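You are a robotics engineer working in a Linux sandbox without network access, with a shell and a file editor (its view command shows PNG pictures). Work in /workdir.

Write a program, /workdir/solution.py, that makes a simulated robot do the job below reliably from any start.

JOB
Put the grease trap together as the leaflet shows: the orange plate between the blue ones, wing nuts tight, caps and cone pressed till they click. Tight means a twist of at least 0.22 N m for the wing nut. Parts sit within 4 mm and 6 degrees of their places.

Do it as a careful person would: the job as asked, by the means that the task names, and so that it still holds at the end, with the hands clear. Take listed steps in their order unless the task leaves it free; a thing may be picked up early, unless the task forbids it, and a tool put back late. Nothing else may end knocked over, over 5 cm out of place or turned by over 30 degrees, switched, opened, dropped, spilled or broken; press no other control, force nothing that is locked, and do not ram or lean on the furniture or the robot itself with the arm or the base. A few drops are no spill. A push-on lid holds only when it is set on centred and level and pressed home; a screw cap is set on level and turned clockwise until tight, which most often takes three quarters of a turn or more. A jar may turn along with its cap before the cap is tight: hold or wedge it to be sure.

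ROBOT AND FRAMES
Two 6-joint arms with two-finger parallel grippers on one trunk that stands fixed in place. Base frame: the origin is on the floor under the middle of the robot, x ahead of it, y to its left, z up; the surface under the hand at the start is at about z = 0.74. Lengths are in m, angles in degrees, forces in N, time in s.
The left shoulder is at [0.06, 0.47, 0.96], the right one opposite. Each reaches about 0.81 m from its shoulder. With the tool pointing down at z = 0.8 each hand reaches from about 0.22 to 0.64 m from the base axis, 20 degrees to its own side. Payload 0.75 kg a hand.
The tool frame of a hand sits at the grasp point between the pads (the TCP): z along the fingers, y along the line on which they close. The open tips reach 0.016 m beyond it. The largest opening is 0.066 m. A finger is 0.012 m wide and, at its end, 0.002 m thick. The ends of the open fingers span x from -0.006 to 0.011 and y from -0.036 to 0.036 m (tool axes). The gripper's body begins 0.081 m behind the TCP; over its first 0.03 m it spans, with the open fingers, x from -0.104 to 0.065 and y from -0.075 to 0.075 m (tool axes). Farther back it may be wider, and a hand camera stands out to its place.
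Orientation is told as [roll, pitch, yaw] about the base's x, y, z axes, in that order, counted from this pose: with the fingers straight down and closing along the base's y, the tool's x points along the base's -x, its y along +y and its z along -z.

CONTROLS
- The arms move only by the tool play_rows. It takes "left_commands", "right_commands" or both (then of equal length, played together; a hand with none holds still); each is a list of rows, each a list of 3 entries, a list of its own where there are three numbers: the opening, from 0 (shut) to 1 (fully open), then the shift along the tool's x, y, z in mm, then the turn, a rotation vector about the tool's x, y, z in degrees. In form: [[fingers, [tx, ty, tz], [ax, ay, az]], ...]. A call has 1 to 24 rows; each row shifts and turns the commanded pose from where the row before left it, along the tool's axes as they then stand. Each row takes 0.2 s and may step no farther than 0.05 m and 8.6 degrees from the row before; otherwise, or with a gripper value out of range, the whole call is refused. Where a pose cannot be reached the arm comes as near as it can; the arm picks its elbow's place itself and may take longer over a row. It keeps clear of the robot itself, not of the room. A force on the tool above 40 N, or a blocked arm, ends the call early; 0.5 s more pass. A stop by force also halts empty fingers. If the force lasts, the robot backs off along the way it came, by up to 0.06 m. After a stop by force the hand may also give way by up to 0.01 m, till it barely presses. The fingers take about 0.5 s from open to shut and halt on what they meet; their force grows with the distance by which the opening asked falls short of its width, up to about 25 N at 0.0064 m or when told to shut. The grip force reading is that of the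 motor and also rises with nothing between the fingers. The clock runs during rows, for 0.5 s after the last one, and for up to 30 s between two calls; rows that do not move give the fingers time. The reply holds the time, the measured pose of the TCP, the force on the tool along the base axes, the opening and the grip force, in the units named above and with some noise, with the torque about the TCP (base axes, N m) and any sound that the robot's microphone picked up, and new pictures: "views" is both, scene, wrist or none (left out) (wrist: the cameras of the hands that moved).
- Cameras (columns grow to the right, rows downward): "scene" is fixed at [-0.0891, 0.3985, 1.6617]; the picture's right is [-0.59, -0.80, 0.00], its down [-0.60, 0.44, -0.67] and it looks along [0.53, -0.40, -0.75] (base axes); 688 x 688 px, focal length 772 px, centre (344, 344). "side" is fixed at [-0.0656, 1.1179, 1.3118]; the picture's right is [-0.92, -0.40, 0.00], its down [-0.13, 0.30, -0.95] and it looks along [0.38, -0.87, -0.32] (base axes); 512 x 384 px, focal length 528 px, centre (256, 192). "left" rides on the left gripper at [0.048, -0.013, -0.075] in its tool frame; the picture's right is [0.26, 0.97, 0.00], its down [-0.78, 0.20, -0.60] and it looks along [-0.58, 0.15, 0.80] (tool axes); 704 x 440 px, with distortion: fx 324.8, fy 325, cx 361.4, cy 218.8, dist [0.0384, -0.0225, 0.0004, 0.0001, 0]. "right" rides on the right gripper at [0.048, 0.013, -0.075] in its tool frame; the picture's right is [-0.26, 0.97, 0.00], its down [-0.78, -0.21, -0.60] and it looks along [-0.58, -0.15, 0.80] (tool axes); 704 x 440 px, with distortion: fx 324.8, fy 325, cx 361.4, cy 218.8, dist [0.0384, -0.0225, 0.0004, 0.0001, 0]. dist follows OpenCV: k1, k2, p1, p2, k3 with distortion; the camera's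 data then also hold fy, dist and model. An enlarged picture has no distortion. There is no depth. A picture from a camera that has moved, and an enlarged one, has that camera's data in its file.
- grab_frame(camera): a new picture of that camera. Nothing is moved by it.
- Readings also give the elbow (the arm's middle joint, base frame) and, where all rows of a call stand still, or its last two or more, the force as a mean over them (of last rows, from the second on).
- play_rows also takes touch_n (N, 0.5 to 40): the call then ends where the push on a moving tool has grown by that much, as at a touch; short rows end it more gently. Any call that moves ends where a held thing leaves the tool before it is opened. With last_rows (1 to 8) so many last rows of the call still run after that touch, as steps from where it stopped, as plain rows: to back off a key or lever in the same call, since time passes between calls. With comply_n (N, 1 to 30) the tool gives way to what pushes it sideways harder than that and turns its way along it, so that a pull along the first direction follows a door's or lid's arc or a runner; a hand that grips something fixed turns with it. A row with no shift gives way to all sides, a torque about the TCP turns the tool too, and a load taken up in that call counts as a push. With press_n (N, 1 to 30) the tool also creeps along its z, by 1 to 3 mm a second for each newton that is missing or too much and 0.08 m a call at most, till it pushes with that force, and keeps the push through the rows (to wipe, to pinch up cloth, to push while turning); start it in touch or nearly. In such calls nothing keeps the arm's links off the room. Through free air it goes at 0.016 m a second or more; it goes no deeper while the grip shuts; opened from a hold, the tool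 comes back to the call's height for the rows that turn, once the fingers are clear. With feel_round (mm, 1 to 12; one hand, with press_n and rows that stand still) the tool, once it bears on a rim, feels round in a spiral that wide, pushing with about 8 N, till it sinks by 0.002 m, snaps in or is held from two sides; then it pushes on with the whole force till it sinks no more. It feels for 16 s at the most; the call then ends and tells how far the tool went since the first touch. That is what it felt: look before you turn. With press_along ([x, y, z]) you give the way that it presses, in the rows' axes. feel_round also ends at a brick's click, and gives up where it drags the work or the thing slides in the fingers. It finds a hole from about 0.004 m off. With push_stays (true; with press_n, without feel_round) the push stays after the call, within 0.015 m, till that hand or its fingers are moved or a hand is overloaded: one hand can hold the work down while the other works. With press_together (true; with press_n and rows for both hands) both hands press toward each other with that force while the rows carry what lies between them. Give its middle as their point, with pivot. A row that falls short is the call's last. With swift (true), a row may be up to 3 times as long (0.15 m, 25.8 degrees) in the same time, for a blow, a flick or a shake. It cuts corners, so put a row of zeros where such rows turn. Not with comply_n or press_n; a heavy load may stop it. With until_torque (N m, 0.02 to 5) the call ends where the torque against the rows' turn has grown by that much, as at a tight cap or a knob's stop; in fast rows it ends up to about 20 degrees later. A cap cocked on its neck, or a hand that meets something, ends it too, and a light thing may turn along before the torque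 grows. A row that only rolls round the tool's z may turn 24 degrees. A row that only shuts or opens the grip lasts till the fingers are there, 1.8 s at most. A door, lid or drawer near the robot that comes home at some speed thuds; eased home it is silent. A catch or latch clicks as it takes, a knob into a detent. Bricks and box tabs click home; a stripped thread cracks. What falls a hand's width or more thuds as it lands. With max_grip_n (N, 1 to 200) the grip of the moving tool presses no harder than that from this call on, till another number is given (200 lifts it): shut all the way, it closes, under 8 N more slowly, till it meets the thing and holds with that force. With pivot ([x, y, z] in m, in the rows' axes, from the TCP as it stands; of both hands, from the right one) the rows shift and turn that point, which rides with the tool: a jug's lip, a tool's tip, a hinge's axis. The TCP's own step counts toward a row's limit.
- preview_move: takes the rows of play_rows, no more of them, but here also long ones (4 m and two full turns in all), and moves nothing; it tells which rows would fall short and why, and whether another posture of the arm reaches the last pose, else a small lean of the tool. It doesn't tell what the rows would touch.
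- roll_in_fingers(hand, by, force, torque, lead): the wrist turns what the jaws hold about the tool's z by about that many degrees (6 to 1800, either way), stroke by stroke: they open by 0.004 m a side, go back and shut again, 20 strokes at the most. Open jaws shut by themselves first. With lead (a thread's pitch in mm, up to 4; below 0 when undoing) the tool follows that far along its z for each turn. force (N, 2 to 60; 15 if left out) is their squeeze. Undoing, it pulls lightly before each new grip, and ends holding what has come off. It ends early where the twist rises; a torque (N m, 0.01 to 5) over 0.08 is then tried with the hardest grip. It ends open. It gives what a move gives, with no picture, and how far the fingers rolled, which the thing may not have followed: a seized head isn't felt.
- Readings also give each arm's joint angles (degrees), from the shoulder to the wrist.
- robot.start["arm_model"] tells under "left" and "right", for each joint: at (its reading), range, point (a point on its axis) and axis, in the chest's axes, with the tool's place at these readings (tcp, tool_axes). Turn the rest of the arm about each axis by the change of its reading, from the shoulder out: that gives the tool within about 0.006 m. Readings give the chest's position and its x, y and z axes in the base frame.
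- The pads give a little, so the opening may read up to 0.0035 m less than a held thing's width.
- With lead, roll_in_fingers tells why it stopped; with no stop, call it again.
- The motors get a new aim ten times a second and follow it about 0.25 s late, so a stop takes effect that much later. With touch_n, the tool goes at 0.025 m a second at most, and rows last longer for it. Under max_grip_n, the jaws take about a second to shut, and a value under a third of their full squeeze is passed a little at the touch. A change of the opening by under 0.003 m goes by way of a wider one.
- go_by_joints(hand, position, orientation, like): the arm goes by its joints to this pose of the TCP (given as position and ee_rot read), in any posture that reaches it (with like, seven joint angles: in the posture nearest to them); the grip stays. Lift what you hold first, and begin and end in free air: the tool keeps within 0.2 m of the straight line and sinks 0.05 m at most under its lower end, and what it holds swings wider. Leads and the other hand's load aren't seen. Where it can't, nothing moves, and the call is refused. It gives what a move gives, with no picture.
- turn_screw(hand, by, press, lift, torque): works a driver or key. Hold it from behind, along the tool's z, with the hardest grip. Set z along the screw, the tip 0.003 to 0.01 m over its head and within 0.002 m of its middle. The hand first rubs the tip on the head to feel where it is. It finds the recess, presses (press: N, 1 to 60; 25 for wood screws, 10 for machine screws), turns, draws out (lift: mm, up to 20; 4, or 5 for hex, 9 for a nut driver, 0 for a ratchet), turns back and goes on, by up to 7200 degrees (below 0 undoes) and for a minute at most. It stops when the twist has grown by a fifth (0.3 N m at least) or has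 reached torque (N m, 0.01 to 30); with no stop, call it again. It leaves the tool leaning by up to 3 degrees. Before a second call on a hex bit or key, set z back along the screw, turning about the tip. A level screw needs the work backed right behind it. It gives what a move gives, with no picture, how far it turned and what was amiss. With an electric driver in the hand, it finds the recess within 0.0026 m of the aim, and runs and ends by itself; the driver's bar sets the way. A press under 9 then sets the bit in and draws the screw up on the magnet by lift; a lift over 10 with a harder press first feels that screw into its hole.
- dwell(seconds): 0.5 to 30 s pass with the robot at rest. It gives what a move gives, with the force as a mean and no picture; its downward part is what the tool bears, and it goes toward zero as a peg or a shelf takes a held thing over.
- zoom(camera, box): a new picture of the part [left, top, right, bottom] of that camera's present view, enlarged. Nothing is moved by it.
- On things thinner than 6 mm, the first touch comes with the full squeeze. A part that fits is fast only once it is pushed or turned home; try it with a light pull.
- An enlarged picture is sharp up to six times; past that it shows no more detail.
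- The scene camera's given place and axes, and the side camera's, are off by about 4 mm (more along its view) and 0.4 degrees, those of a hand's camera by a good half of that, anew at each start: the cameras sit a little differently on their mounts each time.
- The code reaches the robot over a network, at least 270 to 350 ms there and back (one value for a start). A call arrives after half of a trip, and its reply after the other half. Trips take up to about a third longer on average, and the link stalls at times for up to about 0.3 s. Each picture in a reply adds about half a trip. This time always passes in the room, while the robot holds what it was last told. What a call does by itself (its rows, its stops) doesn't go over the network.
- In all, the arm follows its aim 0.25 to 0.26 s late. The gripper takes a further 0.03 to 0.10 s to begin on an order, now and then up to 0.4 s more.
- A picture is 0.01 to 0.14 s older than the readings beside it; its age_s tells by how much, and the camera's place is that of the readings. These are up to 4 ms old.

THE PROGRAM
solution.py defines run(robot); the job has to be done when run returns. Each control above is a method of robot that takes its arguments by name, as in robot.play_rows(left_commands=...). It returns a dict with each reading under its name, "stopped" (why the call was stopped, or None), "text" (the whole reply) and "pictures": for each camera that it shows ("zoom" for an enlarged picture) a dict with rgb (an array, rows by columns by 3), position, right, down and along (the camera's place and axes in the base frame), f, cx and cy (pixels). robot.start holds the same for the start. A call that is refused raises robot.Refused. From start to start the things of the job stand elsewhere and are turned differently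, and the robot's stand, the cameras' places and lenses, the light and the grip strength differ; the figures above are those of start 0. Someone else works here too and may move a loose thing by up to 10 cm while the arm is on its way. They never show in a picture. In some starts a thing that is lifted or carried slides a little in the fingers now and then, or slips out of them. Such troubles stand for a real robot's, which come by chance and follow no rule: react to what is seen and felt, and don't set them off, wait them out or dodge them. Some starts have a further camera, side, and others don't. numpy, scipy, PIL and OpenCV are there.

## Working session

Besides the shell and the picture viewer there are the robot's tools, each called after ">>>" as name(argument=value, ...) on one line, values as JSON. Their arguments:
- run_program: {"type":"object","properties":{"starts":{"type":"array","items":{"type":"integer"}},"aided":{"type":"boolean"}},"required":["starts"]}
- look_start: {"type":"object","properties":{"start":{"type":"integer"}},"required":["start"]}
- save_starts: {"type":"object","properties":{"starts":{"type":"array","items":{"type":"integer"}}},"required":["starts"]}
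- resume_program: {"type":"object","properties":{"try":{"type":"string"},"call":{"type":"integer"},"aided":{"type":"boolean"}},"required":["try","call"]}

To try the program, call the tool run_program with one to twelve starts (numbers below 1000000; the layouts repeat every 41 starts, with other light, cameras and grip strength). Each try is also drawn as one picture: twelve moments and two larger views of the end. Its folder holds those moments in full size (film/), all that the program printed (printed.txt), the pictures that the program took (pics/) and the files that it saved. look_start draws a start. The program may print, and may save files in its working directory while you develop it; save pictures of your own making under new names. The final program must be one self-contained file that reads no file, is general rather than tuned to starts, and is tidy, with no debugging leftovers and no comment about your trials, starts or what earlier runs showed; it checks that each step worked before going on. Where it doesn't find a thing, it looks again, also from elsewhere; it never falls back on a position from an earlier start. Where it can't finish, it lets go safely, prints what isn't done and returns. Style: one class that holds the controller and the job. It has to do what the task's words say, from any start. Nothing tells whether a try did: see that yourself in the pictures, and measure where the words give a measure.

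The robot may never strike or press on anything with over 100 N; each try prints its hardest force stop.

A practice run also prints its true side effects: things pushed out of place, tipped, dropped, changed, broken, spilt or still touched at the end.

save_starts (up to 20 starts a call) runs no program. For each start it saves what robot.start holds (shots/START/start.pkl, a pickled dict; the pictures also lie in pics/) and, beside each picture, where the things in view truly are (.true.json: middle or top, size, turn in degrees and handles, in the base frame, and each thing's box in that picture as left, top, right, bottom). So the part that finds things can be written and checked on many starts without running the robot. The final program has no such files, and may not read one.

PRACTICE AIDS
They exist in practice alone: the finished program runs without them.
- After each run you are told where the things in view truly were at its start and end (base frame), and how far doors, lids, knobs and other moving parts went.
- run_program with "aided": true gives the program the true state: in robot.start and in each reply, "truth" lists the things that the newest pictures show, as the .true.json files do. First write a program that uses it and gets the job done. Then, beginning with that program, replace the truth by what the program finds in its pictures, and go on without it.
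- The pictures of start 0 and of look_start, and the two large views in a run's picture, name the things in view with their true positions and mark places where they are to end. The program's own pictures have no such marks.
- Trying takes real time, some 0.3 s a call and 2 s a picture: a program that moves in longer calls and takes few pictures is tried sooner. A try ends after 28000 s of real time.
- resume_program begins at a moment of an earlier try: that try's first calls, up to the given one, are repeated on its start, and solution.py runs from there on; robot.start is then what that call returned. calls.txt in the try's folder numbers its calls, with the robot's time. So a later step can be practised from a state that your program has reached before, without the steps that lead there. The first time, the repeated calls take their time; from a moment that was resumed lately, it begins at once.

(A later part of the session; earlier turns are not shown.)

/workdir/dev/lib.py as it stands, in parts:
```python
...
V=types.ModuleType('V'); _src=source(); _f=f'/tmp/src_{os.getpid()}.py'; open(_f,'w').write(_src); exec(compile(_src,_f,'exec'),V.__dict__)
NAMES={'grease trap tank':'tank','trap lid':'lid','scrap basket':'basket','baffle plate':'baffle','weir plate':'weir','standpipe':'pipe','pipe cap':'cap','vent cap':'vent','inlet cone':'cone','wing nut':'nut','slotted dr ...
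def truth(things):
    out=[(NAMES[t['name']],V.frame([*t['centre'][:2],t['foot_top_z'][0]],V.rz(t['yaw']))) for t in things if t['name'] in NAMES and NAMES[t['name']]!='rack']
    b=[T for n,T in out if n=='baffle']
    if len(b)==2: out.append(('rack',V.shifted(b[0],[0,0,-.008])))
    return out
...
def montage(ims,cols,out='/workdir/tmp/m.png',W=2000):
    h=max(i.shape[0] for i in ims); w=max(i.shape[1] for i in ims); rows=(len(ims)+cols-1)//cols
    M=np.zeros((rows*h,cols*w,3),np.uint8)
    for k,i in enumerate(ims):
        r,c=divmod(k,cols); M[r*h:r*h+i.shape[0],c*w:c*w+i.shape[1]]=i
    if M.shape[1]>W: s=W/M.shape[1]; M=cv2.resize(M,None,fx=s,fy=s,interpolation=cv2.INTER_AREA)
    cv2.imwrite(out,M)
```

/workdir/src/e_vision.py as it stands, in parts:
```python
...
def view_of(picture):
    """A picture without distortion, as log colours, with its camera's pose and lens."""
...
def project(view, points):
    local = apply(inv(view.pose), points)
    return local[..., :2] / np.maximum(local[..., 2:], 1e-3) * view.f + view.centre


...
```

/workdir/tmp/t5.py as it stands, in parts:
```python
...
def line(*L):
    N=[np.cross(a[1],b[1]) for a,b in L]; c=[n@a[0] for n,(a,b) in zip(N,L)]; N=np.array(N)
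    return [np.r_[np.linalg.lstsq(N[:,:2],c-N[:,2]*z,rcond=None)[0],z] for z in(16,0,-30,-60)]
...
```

```bash
cd /workdir && cat src/g_core.py solution.py dev/lib.py
```

```text
class Setback(Exception):
    """A step did not come off."""


class GreaseTrapJob:
    """The controller and the job.

    One Kalman filter holds the errors of the arms' readings, of the cameras' places and of the things' poses.
    Poses named `tool` are where a hand truly is; `read` is what the motors tell and `aim` what they were told.
    """

    def __init__(self, robot):
        self.robot = robot
        self.state, self.cov = np.zeros(0), np.zeros((0, 0))
        self.things, self.cameras, self.arms, self.sounds = {}, {}, {}, []
        for name, picture in robot.start["pictures"].items():
            view = view_of(picture)
            errors = spread([0.003, 0.003, 0.004], 0.3) if name in HANDS else spread([0.004, 0.004, 0.007], 0.4)
            self.cameras[name] = Record(view=view, rows=self.enrol(errors))
        for hand in HANDS:
            read = self.read_pose(robot.start, hand)
            errors = np.r_[np.radians([1, 1, 1, 2.2, 2.2, 2.2]), np.radians([0.08, 0.15, 0.6, 0.4]), [0.002] * 3]
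            self.arms[hand] = Record(read=read, aim=read, bias=np.zeros(6), grip=1.0, held=None, lost_aim=False,
                                     mount=inv(read) @ self.cameras[hand].view.pose, pictures=1,
                                     rows=self.enrol(np.diag(errors)), local=self.enrol(LOCAL_ERROR))
        self.take_readings(robot.start)

    # ------------------------------------------------------------ the filter

    def enrol(self, root):
        """Adds unknowns to the filter and returns their rows."""
        n = len(self.state)
        self.state, self.cov = np.r_[self.state, np.zeros(len(root))], block_diag(self.cov, root @ root.T)
        return np.arange(n, len(self.state))

    def arm_errors(self, hand, q):
        """Errors of the joint readings (degrees), and a further shift and turn of the tool."""
        arm = self.arms[hand]
        x = self.state[arm.rows]
        flex = np.r_[0, x[6:10], 0] * weight_torques(chain(hand, q))
        return np.degrees(x[:6] + flex), self.state[arm.local] + np.r_[x[10:], 0, 0, 0]

    def tool(self, hand, q=None):
        """Where the hand truly is, now or at the joint readings q."""
        q = self.arms[hand].q if q is None else q
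        offsets, rest = self.arm_errors(hand, q)
        pose = chain(hand, q + offsets).tool
        return twist(rest, pose[:3, 3]) @ pose

    def readings_for(self, hand, tool):
        offsets, rest = self.arm_errors(hand, joints_for(hand, tool))
        return joints_for(hand, twist(-rest, tool[:3, 3]) @ tool) - offsets

    def pose(self, thing):
        return self.tool(thing.holder) @ thing.place if thing.holder else thing.place

    def camera_pose(self, name):
        camera = self.cameras[name]
        given = self.tool(name) @ self.arms[name].mount if name in HANDS else camera.view.pose
        return given @ twist(self.state[camera.rows], np.zeros(3))

    def tool_gain(self, hand, pivot):
        """How the filter's unknowns shift and turn what rides on a hand, about the pivot."""
        arm, gain = self.arms[hand], np.zeros((6, len(self.state)))
        joints = chain(hand, arm.q)
        J = jacobian(joints)
        gain[:, arm.rows] = np.c_[J, (J * weight_torques(joints))[:, 1:5], np.eye(6, 3)]
        gain[:, arm.local] = np.eye(6)
        return carried(frame(joints.tool[:3, 3]), pivot) @ gain

    def gain(self, rows, pose, hand, pivot):
        gain = self.tool_gain(hand, pivot) if hand in HANDS else np.zeros((6, len(self.state)))
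        gain[:, rows] += carried(pose, pivot)
        return gain

    def learn(self, gain, information, step):
        """The Kalman update for a measured step of gain @ unknowns."""
        shared = self.cov @ gain.T
        factor = shared @ np.linalg.solve(np.eye(len(step)) + information @ gain @ shared, information)
        self.state += factor @ step
        self.cov -= factor @ shared.T
        self.cov = (self.cov + self.cov.T) / 2
        for thing in self.things.values():
            thing.place = thing.place @ twist(self.state[thing.rows], np.zeros(3))
            self.state[thing.rows] = 0

    def doubt(self, thing, shift, turn, afresh=False):
        """Widens a thing's uncertainty along its own axes."""
        if afresh:
            self.cov[thing.rows], self.cov[:, thing.rows] = 0, 0
        self.cov[np.ix_(thing.rows, thing.rows)] += spread(shift, turn) ** 2

    def hand_over(self, thing, holder):
        """Lets a thing ride on a hand from now on, or on none."""
        pose, hand = self.pose(thing), holder or thing.holder
        change = np.eye(len(self.state))
        change[thing.rows] += (-1 if holder else 1) * carried(pose, pose[:3, 3]).T @ self.tool_gain(hand, pose[:3, 3])
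        self.cov = change @ self.cov @ change.T
        thing.holder, thing.place = holder, inv(self.tool(hand)) @ pose if holder else pose
        self.arms[hand].held = thing if holder else None

    # ------------------------------------------------------------ talking to the robot

    @staticmethod
    def read_pose(reply, hand):
        return frame(reply[hand + "_position"],
                     Rotation.from_euler("xyz", reply[hand + "_ee_rot"], degrees=True).as_matrix() @ DOWN)

    def note_pose(self, hand, read):
        """Takes in a hand's new reading; what was learnt about its local error fades as it moves."""
        arm = self.arms[hand]
        step = difference(read, arm.read)
        keep = math.exp(-max(np.linalg.norm(step[:3]) / 0.15 + np.linalg.norm(step[3:]) / 1.2 - 0.005, 0))
        self.state[arm.local] *= keep
        self.cov[arm.local] *= keep
        self.cov[:, arm.local] *= keep
        self.cov[np.ix_(arm.local, arm.local)] += (1 - keep ** 2) * LOCAL_ERROR ** 2
        arm.read, arm.q = read, joints_for(hand, read)

    def take_readings(self, reply):
        for hand, arm in self.arms.items():
            self.note_pose(hand, self.read_pose(reply, hand))
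            arm.opening = reply[hand + "_opening"]
            arm.load = np.r_[reply[hand + "_wrist_force"], reply[hand + "_torque"]]

    def call(self, control, **arguments):
        reply = getattr(self.robot, control)(**arguments)
        if "left_position" in reply:
            self.take_readings(reply)
        return reply

    def rows_through(self, hand, aims, pace):
        """Rows that take the command through these poses, at `pace` times the longest row."""
        arm, rows = self.arms[hand], []
        for aim in aims:
            start, gap = arm.aim, difference(aim, arm.aim)
            count = int(max(np.linalg.norm(gap[:3]) / 0.048, np.linalg.norm(gap[3:]) / 0.145) / pace) + 1
            for k in range(1, count + 1):
                step = inv(arm.aim) @ blend(start, aim, k / count)
                rows.append([arm.grip, list(step[:3, 3] * 1000), list(np.degrees(turn_of(step[:3, :3])))])
                arm.aim = arm.aim @ step
        return rows

    def play(self, aims, pace=1.0, rest=0, **options):
        """Takes each hand's command through its list of poses; returns why that was cut short, or None."""
        rows = {hand: self.rows_through(hand, path, pace) for hand, path in aims.items()}
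        count = max(max(map(len, rows.values())) + rest, 1)
        for hand, own in rows.items():
            own += [[self.arms[hand].grip, [0, 0, 0], [0, 0, 0]]] * (count - len(own))
        for first in range(0, count, 24):
            reply = self.call("play_rows", **{hand + "_commands": own[first:first + 24] for hand, own in rows.items()},
                              **options)
            if reply["stopped"]:
                for hand in aims:
                    self.arms[hand].aim, self.arms[hand].lost_aim = self.arms[hand].read, True
                return reply["stopped"]
        return None

    # ------------------------------------------------------------ moving soft joints

    def friction(self, hand):
        """How far (degrees) each joint trails its command while it moves."""
        weight = np.abs(weight_torques(chain(hand, self.arms[hand].q)))
        return np.array([0.1, 0.1 * weight[1] + 0.05, 0.07 * weight[2] + 0.13, 0.1, 0.15, 0.1])

    def aims_for(self, hand, path, push=None):
        """Commands under which the joints pass through these readings, pushing with a force (N) if given."""
        arm, aims = self.arms[hand], []
        friction, before = self.friction(hand), arm.q
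        for q in path:
            lead = arm.bias + friction * np.clip((q - before) / 0.12, -1, 1)
            if push is not None:
                lead = lead + np.degrees(jacobian(chain(hand, q))[:len(push)].T @ push / STIFFNESS)
            aims.append(drawn_in(hand, chain(hand, q + lead).tool))
            before = q
        return aims

    def drive(self, paths, pace=1.0, rest=0, free=True):
        """Runs hands through lists of joint readings; in free air it learns how their joints lag."""
        before = {hand: ([self.arms[hand].q] + list(path))[-2] for hand, path in paths.items()}
        stopped = self.play({hand: self.aims_for(hand, path) for hand, path in paths.items()}, pace, rest)
        for hand in paths if free and not stopped else ():
            arm, friction = self.arms[hand], self.friction(hand)
            lag, moved = wrap(joints_for(hand, arm.aim) - arm.q), arm.q - before[hand]
            bias = np.where(np.abs(moved) > 0.15, lag - np.sign(moved) * friction,
                            np.clip(arm.bias, lag - friction, lag + friction))
            arm.bias = arm.bias + 0.8 * (bias - arm.bias)
        return stopped
import sys; sys.path.insert(0,'/workdir/dev')
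from lib import *
def run(robot):
    J=V.GreaseTrapJob(robot); rng=np.random.default_rng(0); f=open('log.txt','w')
    h='right'; arm=J.arms[h]
    def err(T): d=V.difference(J.tool(h),T); return np.r_[d[:3]*1000,np.degrees(d[3:])]
    for k in range(8):
        az=rng.uniform(0,55); t=[0,30][k%2]; d=rng.uniform(.4,.56)+.2*np.sin(np.radians(t)); T=V.frame(V.rz(az)@[d,0,0]+[.06,-.47,.92],V.attitude(az+rng.uniform(-30,30),t))
        if k==3: T=V.frame([.25,-.6,.82],V.attitude(-20))
        q0=arm.q; q=J.readings_for(h,V.shifted(T,[0,0,.04])); J.drive({h:list(np.linspace(q0,q,6)[1:])},rest=2); print('hover',err(V.shifted(T,[0,0,.04])),arm.bias,file=f)
        for s in range(3):
            if s: T=V.shifted(T,[*rng.normal(0,.0015,2),0 if s==1 else -.008])
            for i in range(3):
                J.drive({h:[J.readings_for(h,T)]},rest=1); print(' ',s,i,err(T),arm.bias,file=f)
import sys,glob,types,pickle,json,time,os
import numpy as np, cv2
sys.path.insert(0,'/workdir/dev')
np.set_printoptions(precision=2,suppress=True,linewidth=170)
def source():
    parts=[open(f).read().strip('\n') for f in sorted(glob.glob('/workdir/src/*.py'))]
    return ''.join(('\n\n' if p[0]==' ' else '\n\n\n')+p for p in parts).lstrip('\n')+'\n'
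V=types.ModuleType('V'); _src=source(); _f=f'/tmp/src_{os.getpid()}.py'; open(_f,'w').write(_src); exec(compile(_src,_f,'exec'),V.__dict__)
NAMES={'grease trap tank':'tank','trap lid':'lid','scrap basket':'basket','baffle plate':'baffle','weir plate':'weir','standpipe':'pipe','pipe cap':'cap','vent cap':'vent','inlet cone':'cone','wing nut':'nut','slotted drying block':'rack'}
def truth(things):
    out=[(NAMES[t['name']],V.frame([*t['centre'][:2],t['foot_top_z'][0]],V.rz(t['yaw']))) for t in things if t['name'] in NAMES and NAMES[t['name']]!='rack']
    b=[T for n,T in out if n=='baffle']
    if len(b)==2: out.append(('rack',V.shifted(b[0],[0,0,-.008])))
    return out
def draw(view,shape,T,others=(),im=None,col=(0,255,255),scale=1):
    if im is None: im=cv2.resize(view.rgb[:,:,::-1],None,fx=scale,fy=scale,interpolation=cv2.INTER_CUBIC)
    c=V.contour(view,shape,T,others,count=900)
    for p in c.pixel:
        x,y=np.rint((p+.5)*scale-.5).astype(int); im[y,x]=col
        if x+1<im.shape[1]: im[y,x+1]=col
    return im
def montage(ims,cols,out='/workdir/tmp/m.png',W=2000):
    h=max(i.shape[0] for i in ims); w=max(i.shape[1] for i in ims); rows=(len(ims)+cols-1)//cols
    M=np.zeros((rows*h,cols*w,3),np.uint8)
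    for k,i in enumerate(ims):
        r,c=divmod(k,cols); M[r*h:r*h+i.shape[0],c*w:c*w+i.shape[1]]=i
    if M.shape[1]>W: s=W/M.shape[1]; M=cv2.resize(M,None,fx=s,fy=s,interpolation=cv2.INTER_AREA)
    cv2.imwrite(out,M)
```

View /workdir/start0/pics/000_scene.png

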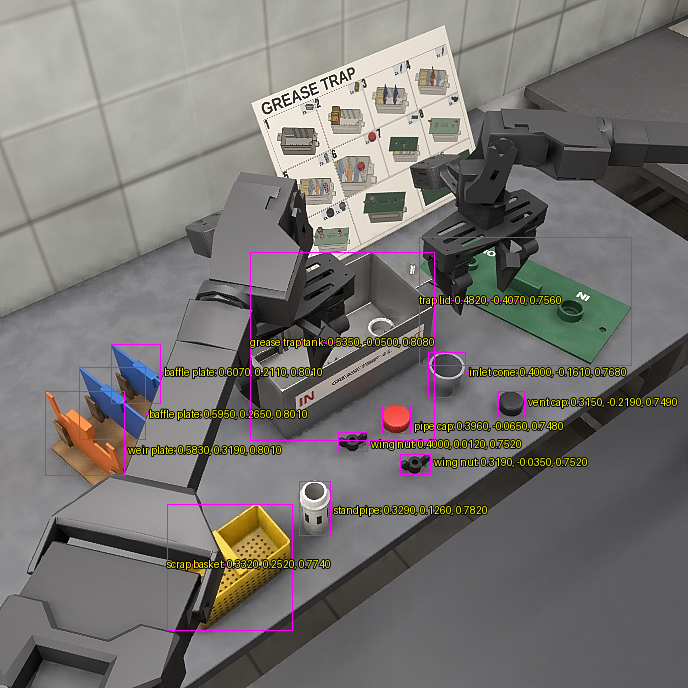

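```bash
cd /workdir && cat tmp/lay.py; python3 tmp/lay.py | head -70; ls runs runs/011_start3 runs/010_start1; cat dev/lab.py
```

```text
import sys; sys.path.insert(0,'/workdir/dev')
from lib import *
for st in range(41):
    p=pickle.load(open(f'shots/{st}/start.pkl','rb')); th={}
    for f in glob.glob(f'shots/{st}/pics/*.true.json'):
        for t in json.load(open(f))['things']: th[(t['name'],tuple(t['centre']))]=t
    T=truth(th.values()); g=lambda n:[t[:2,3] for m,t in T if m==n]
    L=np.array([.06,.47]);R=np.array([.06,-.47]); d=lambda a,b:[round(float(np.linalg.norm(x-b)),2) for x in a]
    print(st,g('tank')[0],'cam',np.round(p['pictures']['scene']['position'],1),'side' if 'side' in p['pictures'] else '    ','nutL',d(g('nut'),L),'pipeR',d(g('pipe'),R),'capR',d(g('cap'),R),'plates',d(g('baffle')+g('weir'),L),'lid',d(g('lid'),R),'bask',d(g('basket'),L))
0 [ 0.54 -0.05] cam [-0.1  0.4  1.7] side nutL [0.57, 0.57] pipeR [0.65] capR [0.53] plates [0.57, 0.61, 0.54] lid [0.43] bask [0.35]
1 [ 0.54 -0.05] cam [-0.   0.7  1.8] side nutL [0.61, 0.77] pipeR [0.58] capR [0.52] plates [0.64, 0.66, 0.62] lid [0.41] bask [0.46]
2 [ 0.58 -0.05] cam [ 0.4 -0.9  1.6] side nutL [0.62, 0.67] pipeR [0.77] capR [0.54] plates [0.68, 0.66, 0.7] lid [0.47] bask [0.57]
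3 [ 0.54 -0.05] cam [-0.2  0.6  2. ] side nutL [0.56, 0.65] pipeR [0.68] capR [0.53] plates [0.6, 0.58, 0.62] lid [0.39] bask [0.45]
4 [ 0.54 -0.05] cam [-0.  -1.2  1.7] side nutL [0.5, 0.63] pipeR [0.67] capR [0.58] plates [0.61, 0.65, 0.57] lid [0.45] bask [0.47]
5 [ 0.54 -0.05] cam [0.2 0.8 1.4] side nutL [0.56, 0.66] pipeR [0.6] capR [0.56] plates [0.51, 0.56, 0.47] lid [0.39] bask [0.36]
6 [ 0.64 -0.05] cam [-0.1  0.9  2.1] side nutL [0.63, 0.73] pipeR [0.41] capR [0.6] plates [0.6, 0.61, 0.61] lid [0.52] bask [0.48]
7 [ 0.54 -0.15] cam [-0.2  0.8  2.1] side nutL [0.6, 0.73] pipeR [0.29] capR [0.5] plates [0.67, 0.67, 0.66] lid [0.42] bask [0.49]
8 [ 0.64 -0.1 ] cam [ 0.2 -0.9  1.5] side nutL [0.71, 0.77] pipeR [0.73] capR [0.57] plates [0.58, 0.61, 0.57] lid [0.5] bask [0.6]
9 [0.58 0.  ] cam [ 0.1 -0.8  2.1] side nutL [0.56, 0.65] pipeR [0.86] capR [0.58] plates [0.57, 0.58, 0.58] lid [0.49] bask [0.5]
10 [0.58 0.  ] cam [ 0.3 -0.6  1.7] side nutL [0.6, 0.55] pipeR [0.42] capR [0.58] plates [0.69, 0.67, 0.72] lid [0.5] bask [0.48]
11 [ 0.54 -0.05] cam [-0.   0.8  1.8] side nutL [0.62, 0.67] pipeR [0.81] capR [0.5] plates [0.58, 0.62, 0.54] lid [0.38] bask [0.55]
12 [ 0.58 -0.1 ] cam [-0.4  1.   1.8] side nutL [0.65, 0.77] pipeR [0.56] capR [0.52] plates [0.65, 0.69, 0.62] lid [0.42] bask [0.42]
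13 [ 0.48 -0.15] cam [-0.4  0.6  1.6] side nutL [0.77, 0.84] pipeR [0.45] capR [0.38] plates [0.6, 0.6, 0.61] lid [0.41] bask [0.45]
14 [ 0.54 -0.05] cam [ 0.3 -0.8  1.6] side nutL [0.56, 0.73] pipeR [0.59] capR [0.55] plates [0.54, 0.54, 0.54] lid [0.4] bask [0.38]
15 [ 0.54 -0.05] cam [-0.   0.8  1.7] side nutL [0.56, 0.66] pipeR [0.34] capR [0.54] plates [0.63, 0.63, 0.63] lid [0.37] bask [0.45]
16 [ 0.58 -0.1 ] cam [ 0.1 -0.9  1.5] side nutL [0.67, 0.82] pipeR [0.57] capR [0.56] plates [0.56, 0.6, 0.52] lid [0.44] bask [0.44]
17 [ 0.58 -0.05] cam [-0.3  1.3  2.2] side nutL [0.6, 0.63] pipeR [0.63] capR [0.56] plates [0.67, 0.69, 0.65] lid [0.44] bask [0.47]
18 [ 0.48 -0.05] cam [ 0.2 -0.9  1.6] side nutL [0.55, 0.77] pipeR [0.78] capR [0.52] plates [0.44, 0.47, 0.42] lid [0.4] bask [0.43]
19 [ 0.64 -0.1 ] cam [-0.   0.5  1.9] side nutL [0.71, 0.76] pipeR [0.37] capR [0.55] plates [0.59, 0.64, 0.55] lid [0.51] bask [0.59]
20 [0.58 0.  ] cam [ 0.2 -0.7  1.8] side nutL [0.58, 0.56] pipeR [0.73] capR [0.6] plates [0.54, 0.53, 0.55] lid [0.46] bask [0.44]
21 [0.58 0.  ] cam [ 0.4 -0.8  1.6] side nutL [0.56, 0.62] pipeR [0.81] capR [0.6] plates [0.57, 0.59, 0.56] lid [0.47] bask [0.5]
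22 [0.54 0.  ] cam [ 0.1 -0.6  1.8] side nutL [0.51, 0.59] pipeR [0.36] capR [0.53] plates [0.53, 0.55, 0.51] lid [0.42] bask [0.37]
23 [0.54 0.05] cam [-0.1  1.   2.1] side nutL [0.43, 0.62] pipeR [0.68] capR [0.57] plates [0.57, 0.57, 0.58] lid [0.43] bask [0.36]
24 [ 0.58 -0.1 ] cam [-0.   0.8  1.7] side nutL [0.67, 0.8] pipeR [0.76] capR [0.51] plates [0.56, 0.58, 0.54] lid [0.47] bask [0.58]
25 [0.54 0.05] cam [-0.5 -1.1  1.9] side nutL [0.48, 0.59] pipeR [0.72] capR [0.63] plates [0.55, 0.53, 0.58] lid [0.43] bask [0.39]
26 [ 0.58 -0.15] cam [-0.2  0.9  2. ] side nutL [0.65, 0.81] pipeR [0.62] capR [0.46] plates [0.58, 0.62, 0.55] lid [0.5] bask [0.55]
27 [ 0.54 -0.05] cam [ 0.3 -0.9  1.6] side nutL [0.56, 0.66] pipeR [0.84] capR [0.55] plates [0.65, 0.67, 0.62] lid [0.43] bask [0.47]
28 [ 0.54 -0.05] cam [-0.1  0.7  1.9] side nutL [0.56, 0.62] pipeR [0.58] capR [0.55] plates [0.61, 0.64, 0.58] lid [0.4] bask [0.43]
29 [0.58 0.  ] cam [ 0.3 -0.9  1.6] side nutL [0.59, 0.7] pipeR [0.9] capR [0.57] plates [0.59, 0.6, 0.59] lid [0.46] bask [0.51]
30 [ 0.54 -0.05] cam [-0.1  0.7  1.8] side nutL [0.55, 0.72] pipeR [0.86] capR [0.54] plates [0.61, 0.63, 0.6] lid [0.41] bask [0.48]
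31 [ 0.54 -0.05] cam [-0.2  0.7  1.8] side nutL [0.59, 0.65] pipeR [0.81] capR [0.55] plates [0.58, 0.62, 0.54] lid [0.33] bask [0.49]
32 [ 0.58 -0.05] cam [-0.1  0.4  2. ] side nutL [0.59, 0.69] pipeR [0.6] capR [0.57] plates [0.65, 0.68, 0.61] lid [0.47] bask [0.43]
33 [ 0.58 -0.05] cam [ 0.2 -0.8  1.6] side nutL [0.58, 0.67] pipeR [0.59] capR [0.56] plates [0.64, 0.66, 0.62] lid [0.46] bask [0.46]
34 [ 0.58 -0.1 ] cam [-0.2  0.5  1.8] side nutL [0.68, 0.79] pipeR [0.57] capR [0.53] plates [0.64, 0.63, 0.65] lid [0.44] bask [0.46]
runs:
004_start1
005_start1
006_start1
007_start1
008_start1
009_start1
010_start1
010_start2
011_start3
011_start4
011_start5
011_start6
011_start7
011_start8
012_start18
013_start1
013_start2
014_start1
014_start5

runs/010_start1:
calls.txt
film
film.png
log.pkl
pics
printed.txt
solution.py

runs/011_start3:
calls.txt
film
film.png
log.pkl
pics
printed.txt
solution.py
import numpy as np, cv2, time, pickle
from scipy.spatial.transform import Rotation as Rot
R0=np.diag([-1.,1,-1])
def ori(rpy): return Rot.from_euler('xyz',rpy,degrees=True).as_matrix()@R0
def rpy(R): return Rot.from_matrix(R@R0).as_euler('xyz',degrees=True)
class Lab:
    def __init__(s,robot):
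        s.r=robot; s.last=robot.start; s.log=[]; s.t0=time.time()
        s.cmd={h:s.pose(h) for h in('left','right')}
        s.grip={'left':1.,'right':1.}
    def pose(s,h): return np.array(s.last[h+'_position']),ori(s.last[h+'_ee_rot'])
    def call(s,name,tag='',**k):
        r=getattr(s.r,name)(**k)
        if 'left_position' in r or 'right_position' in r: s.last={**s.last,**r}
        s.log.append((name,tag,k,r,{h:s.cmd[h] for h in s.cmd},{k:v for k,v in s.last.items() if k not in('pictures',)}))
        return r
    def rows(s,h,p,R,n=None,step=0.04):
        p0,Ra=s.cmd[h]
        rv=Rot.from_matrix(Ra.T@R).as_rotvec()
        n=n or int(max(1,np.ceil(np.linalg.norm(p-p0)/step),np.ceil(np.degrees(np.linalg.norm(rv))/8)))
        rows=[];Rc=Ra
        for i in range(n):
            rows.append([s.grip[h],list(Rc.T@(p-p0)/n*1000),list(np.degrees(rv)/n)])
            Rc=Rc@Rot.from_rotvec(rv/n).as_matrix()
        return rows
    def go(s,h,p,R,n=None,step=0.04,still=0,**k):
        p=np.array(p,float)
        if np.shape(R)==(3,): R=ori(R)
        rows=s.rows(h,p,R,n,step)+[[s.grip[h],[0,0,0],[0,0,0]]]*still
        s.cmd[h]=(p,R)
        for i in range(0,len(rows),24):
            r=s.call('play_rows',**{h+'_commands':rows[i:i+24]},**k)
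        q,Q=s.pose(h)
        if r['stopped']: s.cmd[h]=(q,Q)
        print(f"{h} cmd {p.round(4)} {rpy(R).round(1)} err {((q-p)*1000).round(1)} {np.degrees(Rot.from_matrix(Q@R.T).as_rotvec()).round(1)} F {s.last[h+'_wrist_force']} T {s.last[h+'_torque']} op {s.last[h+'_opening']} stop {r['stopped']} t {r['clock']} rt {time.time()-s.t0:.1f}")
        return r
    def save(s):
        pickle.dump(s.log,open('log.pkl','wb'))

    def zoom_at(s,cam,pts,name=None,pad=10):
        c=s.cam(cam); uv=proj(c,np.array(pts,float)); lo=uv.min(0)-pad; hi=uv.max(0)+pad
        H,W=c['rgb'].shape[:2]
        box=[int(max(0,lo[0])),int(max(0,lo[1])),int(min(W,hi[0])),int(min(H,hi[1]))]
        r=s.call('zoom',tag=name or '',camera=cam,box=box)
        if name: cv2.imwrite(name+'.png',r['pictures']['zoom']['rgb'][:,:,::-1])
        return r
    def cam(s,cam):
        c=dict(s.r.start['pictures'][cam])
        if cam in s.cmd:
            p0,Ra=np.array(s.r.start[cam+'_position']),ori(s.r.start[cam+'_ee_rot']); p,R=s.pose(cam); D=R@Ra.T
            c['position']=p+D@(c['position']-p0)
            for k in('right','down','along'): c[k]=D@c[k]
        return c
def proj(c,P):
    d=(P-c['position'])@np.array([c['right'],c['down'],c['along']]).T
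    return d[:,:2]/d[:,2:]*c['f']+[c['cx'],c['cy']]
def box(c,r): return [np.array(c)+np.array([i,j,k])*r for i in(-1,1) for j in(-1,1) for k in(-1,1)]
def tilt(az,t,spin=0):
    return (Rot.from_euler('z',az,degrees=True)*Rot.from_euler('y',-t,degrees=True)*Rot.from_euler('z',spin,degrees=True)).as_matrix()@R0Traceback (most recent call last):
  File "/workdir/tmp/lay.py", line 9, in <module>
    print(st,g('tank')[0],'cam',np.round(p['pictures']['scene']['position'],1),'side' if 'side' in p['pictures'] else '    ','nutL',d(g('nut'),L),'pipeR',d(g('pipe'),R),'capR',d(g('cap'),R),'plates',d(g('baffle')+g('weir'),L),'lid',d(g('lid'),R),'bask',d(g('basket'),L))
             ~~~~~~~~~^^^
IndexError: list index out of range
```

```bash
cd /workdir && cat > tmp/top.py <<'E'
import sys; sys.path.insert(0,'/workdir/dev')
from lib import *
ims=[]
for st in map(int,sys.argv[1:]):
    p=pickle.load(open(f'shots/{st}/start.pkl','rb')); v=V.view_of(p['pictures']['scene'])
    X,Y=np.meshgrid(np.arange(1.0,0.1,-.004),np.arange(1.0,-1.0,-.004),indexing='ij')
    px=V.project(v,np.stack([X,Y,np.full_like(X,.74)],-1)).astype(np.float32)
    im=cv2.remap(v.rgb[:,:,::-1].copy(),px,None,cv2.INTER_LINEAR)
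    for y in np.arange(-.8,.81,.2): cv2.line(im,(int((1-y)/.004),215),(int((1-y)/.004),225),(0,255,255))
    for x in np.arange(.2,.91,.1): cv2.line(im,(0,int((1-x)/.004)),(8,int((1-x)/.004)),(0,255,255))
    cv2.putText(im,str(st),(12,20),0,.6,(0,255,255)); ims.append(im)
montage(ims,4)
E
python3 tmp/top.py $(seq 0 23); for s in 35 36 37 38 39 40; do ls shots/$s/pics | tr '\n' ' '; echo; done
```

```text
000_left.json 000_left.png 000_left.true.json 000_right.json 000_right.png 000_right.true.json 000_scene.json 000_scene.png 000_scene.true.json 000_side.json 000_side.png 000_side.true.json 
000_left.json 000_left.png 000_left.true.json 000_right.json 000_right.png 000_right.true.json 000_scene.json 000_scene.png 000_scene.true.json 000_side.json 000_side.png 000_side.true.json 
000_left.json 000_left.png 000_left.true.json 000_right.json 000_right.png 000_right.true.json 000_scene.json 000_scene.png 000_scene.true.json 000_side.json 000_side.png 000_side.true.json 
000_left.json 000_left.png 000_left.true.json 000_right.json 000_right.png 000_right.true.json 000_scene.json 000_scene.png 000_scene.true.json 000_side.json 000_side.png 000_side.true.json 
000_left.json 000_left.png 000_left.true.json 000_right.json 000_right.png 000_right.true.json 000_scene.json 000_scene.png 000_scene.true.json 000_side.json 000_side.png 000_side.true.json 
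000_left.json 000_left.png 000_left.true.json 000_right.json 000_right.png 000_right.true.json 000_scene.json 000_scene.png 000_scene.true.json 000_side.json 000_side.png 000_side.true.json 
```

View /workdir/tmp/m.png

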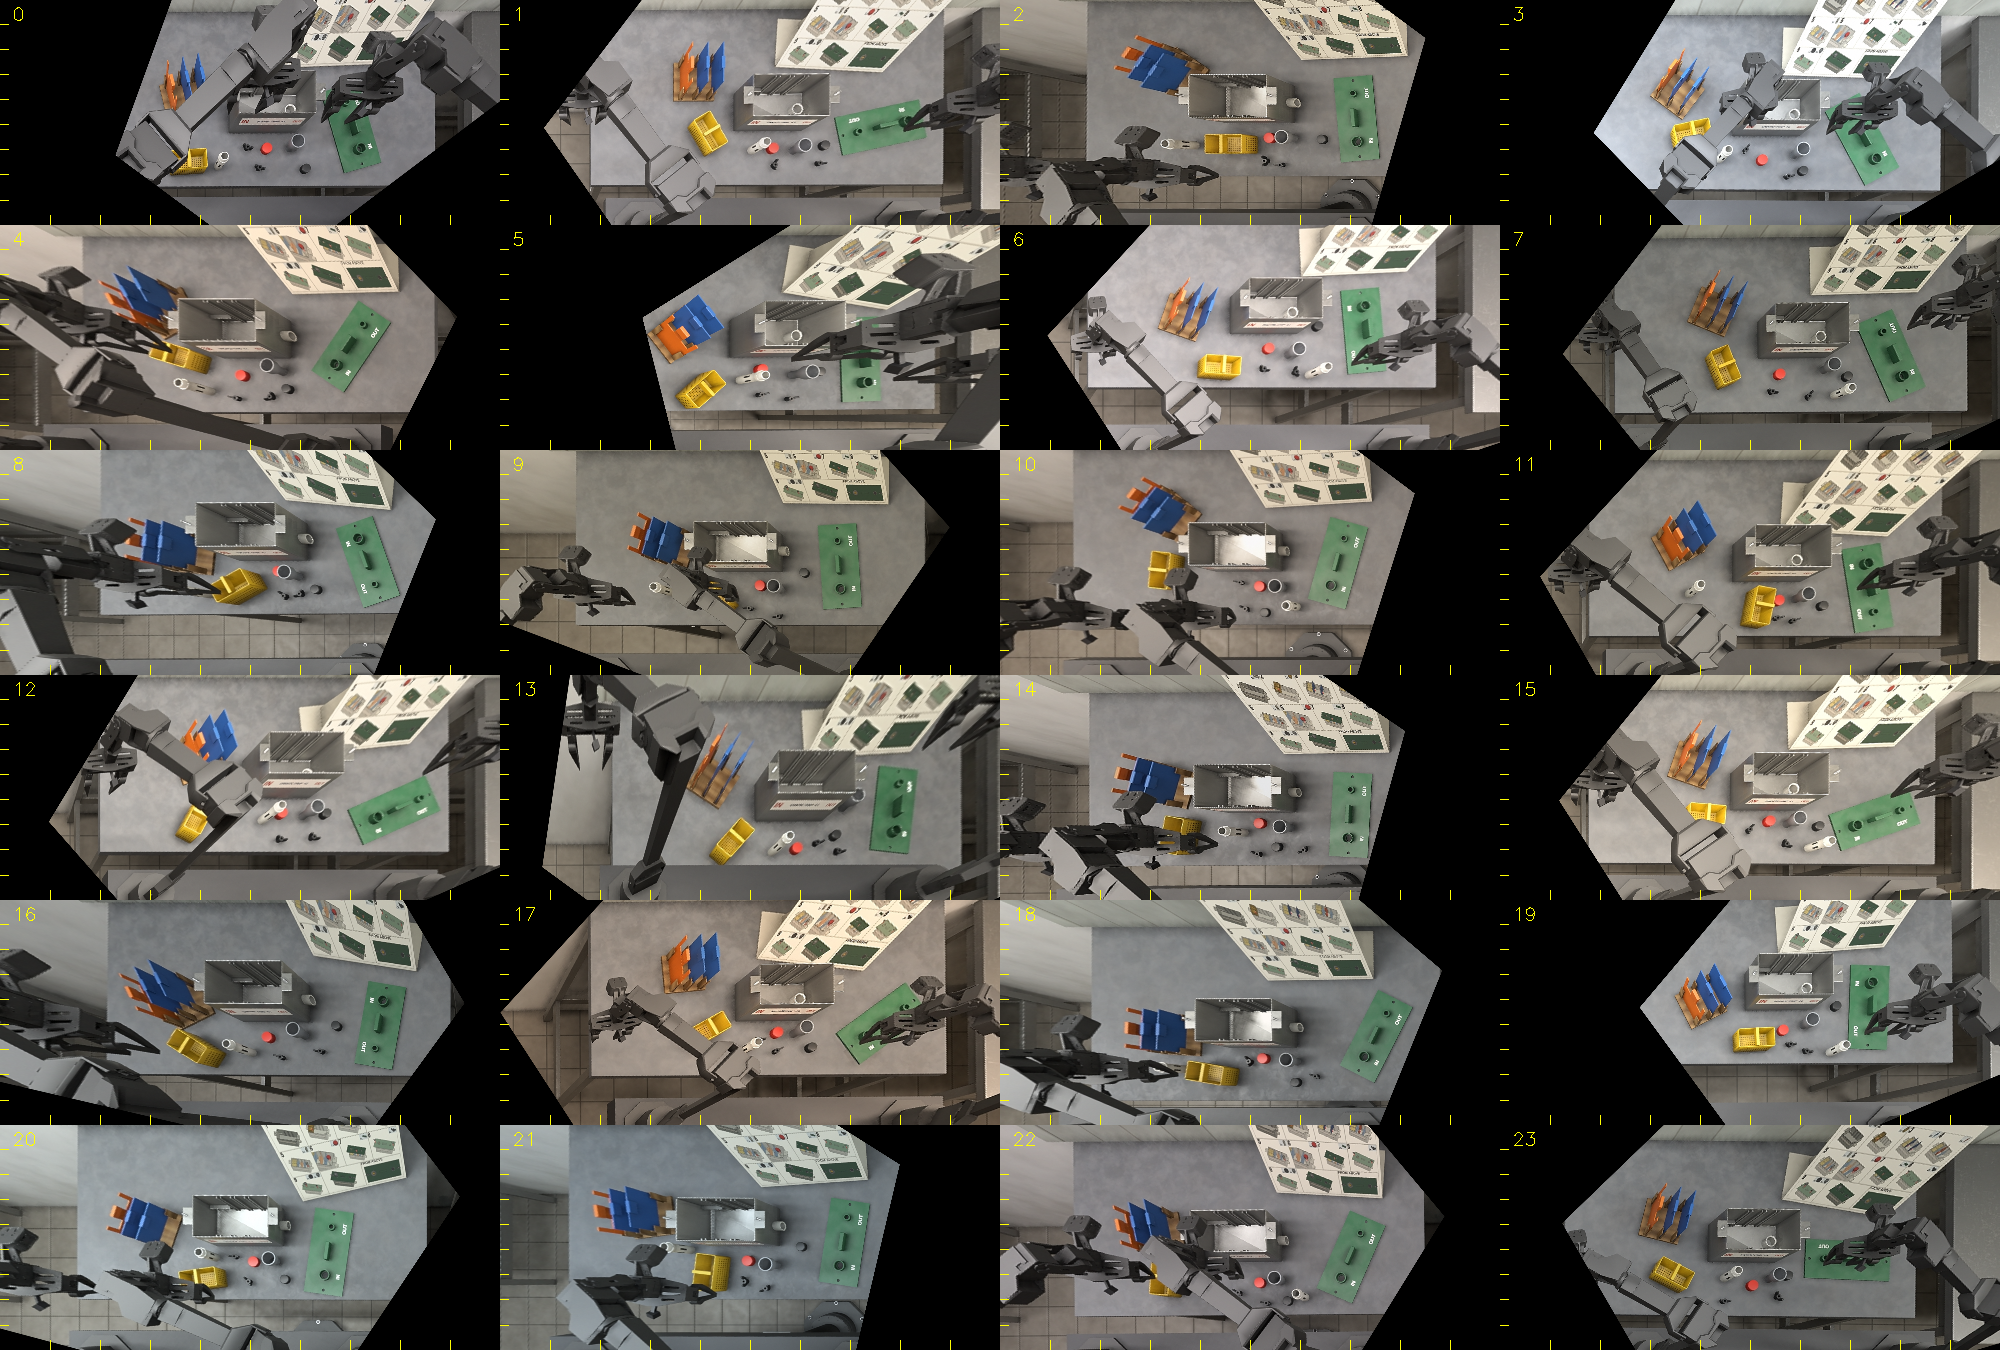

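```bash
cd /workdir && cat > tmp/truths.py <<'E'
import sys; sys.path.insert(0,'/workdir/dev')
from lib import *
out={}
for st in range(41):
    th={}
    for s in (st,st+41,st+82):
        for f in glob.glob(f'shots/{s}/pics/*.true.json'):
            for t in json.load(open(f))['things']: th[(t['name'],tuple(t['centre']))]=t
    T=truth(th.values()); names=sorted(n for n,_ in T)
    print(st,len(T),set(V.SHAPES)-set(names), [t['name'] for t in th.values() if t['name'] not in NAMES])
    out[st]=list(th.values())
pickle.dump(out,open('tmp/truths.pkl','wb'))
E
python3 tmp/truths.py; python3 - <<'E'
import pickle
d=pickle.load(open('/workdir/tmp/truths.pkl','rb'))
for t in d[0]: print(t)
E
```

```text
0 16 {'rack'} []
1 15 set() []
2 16 set() []
3 16 set() []
4 13 set() []
5 14 set() []
6 13 set() []
7 13 set() []
8 13 set() []
9 14 {'rack'} []
10 13 set() []
11 13 set() []
12 13 set() []
13 16 {'rack'} []
14 15 {'rack'} []
15 16 set() []
16 13 set() []
17 14 {'rack'} []
18 13 set() []
19 13 set() []
20 13 set() []
21 13 set() []
22 13 set() []
23 13 set() []
24 13 set() []
25 13 set() []
26 13 set() []
27 13 set() []
28 13 set() []
29 13 set() []
30 13 set() []
31 13 set() []
32 13 set() []
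33 13 set() []
34 13 set() []
35 12 {'tank'} []
36 13 set() []
37 13 set() []
38 13 set() []
39 13 set() []
40 13 set() []
{'name': 'baffle plate', 'centre': [0.595, 0.265, 0.801], 'size': [0.012, 0.141, 0.106], 'yaw': -77.0, 'tilt': 0, 'foot_top_z': [0.748, 0.853]}
{'name': 'weir plate', 'centre': [0.583, 0.319, 0.801], 'size': [0.012, 0.141, 0.106], 'yaw': -77.0, 'tilt': 0, 'foot_top_z': [0.748, 0.853], 'box': [396, 208, 418, 321]}
{'name': 'baffle plate', 'centre': [0.607, 0.211, 0.801], 'size': [0.012, 0.141, 0.106], 'yaw': -77.0, 'tilt': 0, 'foot_top_z': [0.748, 0.853], 'box': [327, 206, 337, 319]}
{'name': 'scrap basket', 'centre': [0.332, 0.252, 0.774], 'size': [0.072, 0.138, 0.068], 'yaw': 4.0, 'tilt': 0, 'foot_top_z': [0.74, 0.808]}
{'name': 'standpipe', 'centre': [0.329, 0.126, 0.782], 'size': [0.039, 0.039, 0.085], 'yaw': -107.0, 'tilt': 0, 'foot_top_z': [0.74, 0.825]}
{'name': 'trap lid', 'centre': [0.482, -0.407, 0.756], 'size': [0.336, 0.154, 0.033], 'yaw': 16.0, 'tilt': 0, 'foot_top_z': [0.74, 0.773]}
{'name': 'pipe cap', 'centre': [0.396, -0.065, 0.748], 'size': [0.041, 0.041, 0.017], 'yaw': 107.0, 'tilt': 0, 'foot_top_z': [0.74, 0.757]}
{'name': 'wing nut', 'centre': [0.4, 0.012, 0.752], 'size': [0.042, 0.019, 0.024], 'yaw': 68.0, 'tilt': 0, 'foot_top_z': [0.74, 0.764]}
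{'name': 'wing nut', 'centre': [0.319, -0.035, 0.752], 'size': [0.042, 0.019, 0.024], 'yaw': -110.0, 'tilt': 0, 'foot_top_z': [0.74, 0.764]}
{'name': 'inlet cone', 'centre': [0.4, -0.161, 0.768], 'size': [0.052, 0.052, 0.056], 'yaw': 75.0, 'tilt': 0, 'foot_top_z': [0.74, 0.796]}
{'name': 'vent cap', 'centre': [0.315, -0.219, 0.749], 'size': [0.036, 0.036, 0.018], 'yaw': -128.0, 'tilt': 0, 'foot_top_z': [0.74, 0.758]}
{'name': 'grease trap tank', 'centre': [0.535, -0.05, 0.808], 'size': [0.336, 0.15, 0.137], 'yaw': -90.0, 'tilt': 0, 'foot_top_z': [0.74, 0.877]}
{'name': 'weir plate', 'centre': [0.583, 0.318, 0.801], 'size': [0.012, 0.141, 0.106], 'yaw': -77.0, 'tilt': 0, 'foot_top_z': [0.748, 0.853]}
{'name': 'baffle plate', 'centre': [0.608, 0.211, 0.801], 'size': [0.012, 0.141, 0.106], 'yaw': -77.0, 'tilt': 0, 'foot_top_z': [0.748, 0.853]}
{'name': 'trap lid', 'centre': [0.481, -0.407, 0.756], 'size': [0.336, 0.154, 0.033], 'yaw': 16.0, 'tilt': 0, 'foot_top_z': [0.74, 0.773]}
{'name': 'vent cap', 'centre': [0.315, -0.22, 0.749], 'size': [0.036, 0.036, 0.018], 'yaw': -128.0, 'tilt': 0, 'foot_top_z': [0.74, 0.758]}
```

```bash
cd /workdir && python3 - <<'E'
import re
s=open('dev/lib.py').read()
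s=s.replace("""    b=[T for n,T in out if n=='baffle']""","""    out=[(n,T) for k,(n,T) in enumerate(out) if not any(m==n and np.linalg.norm(U[:3,3]-T[:3,3])<.01 for m,U in out[:k])]
    b=[T for n,T in out if n=='baffle']""")
open('dev/lib.py','w').write(s)
E
python3 - <<'E'
import sys; sys.path.insert(0,'/workdir/dev')
from lib import *
d=pickle.load(open('/workdir/tmp/truths.pkl','rb'))
for st in range(41):
    T=truth(d[st]); g=lambda n:[t for m,t in T if m==n]
    if len(T)!=13: print(st,[ (n,t[:2,3]) for n,t in T]); continue
    b=g('baffle'); w=g('weir')[0]; mid=min(b,key=lambda t:np.linalg.norm(t[:3,3]-w[:3,3]))
    if not np.allclose(g('rack')[0][:2,3],mid[:2,3]): print(st,'rack not mid')
E
```

```text
35 [('baffle', array([0.72, 0.25])), ('weir', array([0.73, 0.3 ])), ('baffle', array([0.7, 0.2])), ('basket', array([0.53, 0.16])), ('pipe', array([ 0.57, -0.32])), ('lid', array([ 0.6 , -0.48])), ('cap', array([ 0.47, -0.08])), ('nut', array([ 0.42, -0.05])), ('nut', array([ 0.41, -0.18])), ('cone', array([ 0.5 , -0.25])), ('vent', array([ 0.43, -0.31])), ('rack', array([0.72, 0.25]))]
```

```bash
cd /workdir && python3 - <<'E'
import pickle
p=pickle.load(open('shots/0/start.pkl','rb'))
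print([ (j['range']) for j in p['arm_model']['left']['joints']] if 'joints' in p['arm_model']['left'] else p['arm_model']['left'])
print(p.keys())
L=pickle.load(open('runs/011_start3/log.pkl','rb'))
for n,t,k,r,c,l in L: print(n,t,{a:(b if a!='left_commands' and a!='right_commands' else len(b)) for a,b in k.items()},{a:(b['rgb'].shape,round(b['f'])) for a,b in r.get('pictures',{}).items()})
E
```

```text
{'at': [50.41, 8.93, 0.0, 71.89, 0.0, 100.14, 50.23], 'range': [[-175.0, 175.0], [-104.0, 70.0], [0.0, 0.0], [2.0, 178.0], [-175.0, 175.0], [-105.0, 126.0], [-175.0, 175.0]], 'point': [[0.06, 0.47, -0.048], [0.06, 0.47, 0.0], [0.06, 0.47, 0.0], [0.1272, 0.3888, 0.2871], [0.253, 0.2366, 0.319], [0.3159, 0.1605, 0.335], [0.3148, 0.1619, 0.2303]], 'axis': [[0.0, 0.0, -1.0], [0.7707, 0.6372, 0.0], [0.0, 0.0, 0.0], [0.7707, 0.6372, 0.0], [-0.6291, 0.7608, -0.1596], [0.7707, 0.6372, 0.0], [0.0107, -0.0129, 0.9999]], 'slides': [False, False, False, False, False, False, False], 'tcp': [0.3138, 0.1631, 0.1353], 'tool_axes': [[-0.9999, 0.0023, 0.0099], [0.0024, 0.9999, 0.0129], [-0.0099, 0.0129, -0.9999]]}
dict_keys(['stopped', 'text', 'clock', 'left_position', 'left_ee_rot', 'left_wrist_force', 'left_torque', 'left_opening', 'left_grasp_force', 'left_joint angles', 'left_elbow', 'right_position', 'right_ee_rot', 'right_wrist_force', 'right_torque', 'right_opening', 'right_grasp_force', 'right_joint angles', 'right_elbow', 'chest position', 'chest axes', 'pictures', 'arm_model'])
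play_rows  {'left_commands': 14} {}
play_rows  {'right_commands': 16} {}
grab_frame  {'camera': 'scene'} {'scene': ((688, 688, 3), 896)}
zoom baffle plate {'camera': 'scene', 'box': [36, 372, 193, 529]} {'zoom': ((688, 688, 3), 3927)}
zoom weir plate {'camera': 'scene', 'box': [0, 376, 158, 535]} {'zoom': ((688, 688, 3), 3878)}
zoom baffle plate {'camera': 'scene', 'box': [72, 368, 228, 524]} {'zoom': ((688, 688, 3), 3952)}
zoom scrap basket {'camera': 'scene', 'box': [140, 437, 289, 587]} {'zoom': ((688, 688, 3), 4111)}
zoom standpipe {'camera': 'scene', 'box': [255, 433, 369, 547]} {'zoom': ((688, 688, 3), 5409)}
zoom trap lid {'camera': 'scene', 'box': [363, 160, 627, 424]} {'zoom': ((688, 688, 3), 2336)}
zoom pipe cap {'camera': 'scene', 'box': [329, 385, 443, 499]} {'zoom': ((688, 688, 3), 5409)}
zoom wing nut {'camera': 'scene', 'box': [284, 392, 398, 506]} {'zoom': ((688, 688, 3), 5409)}
zoom wing nut {'camera': 'scene', 'box': [400, 369, 514, 483]} {'zoom': ((688, 688, 3), 5409)}
zoom inlet cone {'camera': 'scene', 'box': [372, 324, 486, 438]} {'zoom': ((688, 688, 3), 5409)}
zoom vent cap {'camera': 'scene', 'box': [412, 342, 526, 456]} {'zoom': ((688, 688, 3), 5409)}
zoom grease trap tank {'camera': 'scene', 'box': [167, 210, 472, 515]} {'zoom': ((688, 688, 3), 2022)}
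play_rows  {'left_commands': 11} {}
play_rows  {'right_commands': 11} {}
play_rows  {'left_commands': 3, 'right_commands': 3} {}
zoom finger {'camera': 'left', 'box': [0, 0, 704, 440]} {'zoom': ((442, 704, 3), 326)}
zoom finger {'camera': 'right', 'box': [0, 0, 704, 440]} {'zoom': ((442, 704, 3), 326)}
play_rows  {'left_commands': 3, 'right_commands': 3} {}
zoom finger {'camera': 'left', 'box': [0, 0, 704, 440]} {'zoom': ((442, 704, 3), 326)}
zoom finger {'camera': 'right', 'box': [0, 0, 704, 440]} {'zoom': ((442, 704, 3), 326)}
play_rows  {'left_commands': 3, 'right_commands': 3} {}
zoom finger {'camera': 'left', 'box': [0, 0, 704, 440]} {'zoom': ((442, 704, 3), 326)}
zoom finger {'camera': 'right', 'box': [0, 0, 704, 440]} {'zoom': ((442, 704, 3), 326)}
play_rows  {'left_commands': 3, 'right_commands': 3} {}
zoom finger {'camera': 'left', 'box': [0, 0, 704, 440]} {'zoom': ((442, 704, 3), 326)}
zoom finger {'camera': 'right', 'box': [0, 0, 704, 440]} {'zoom': ((442, 704, 3), 326)}
```

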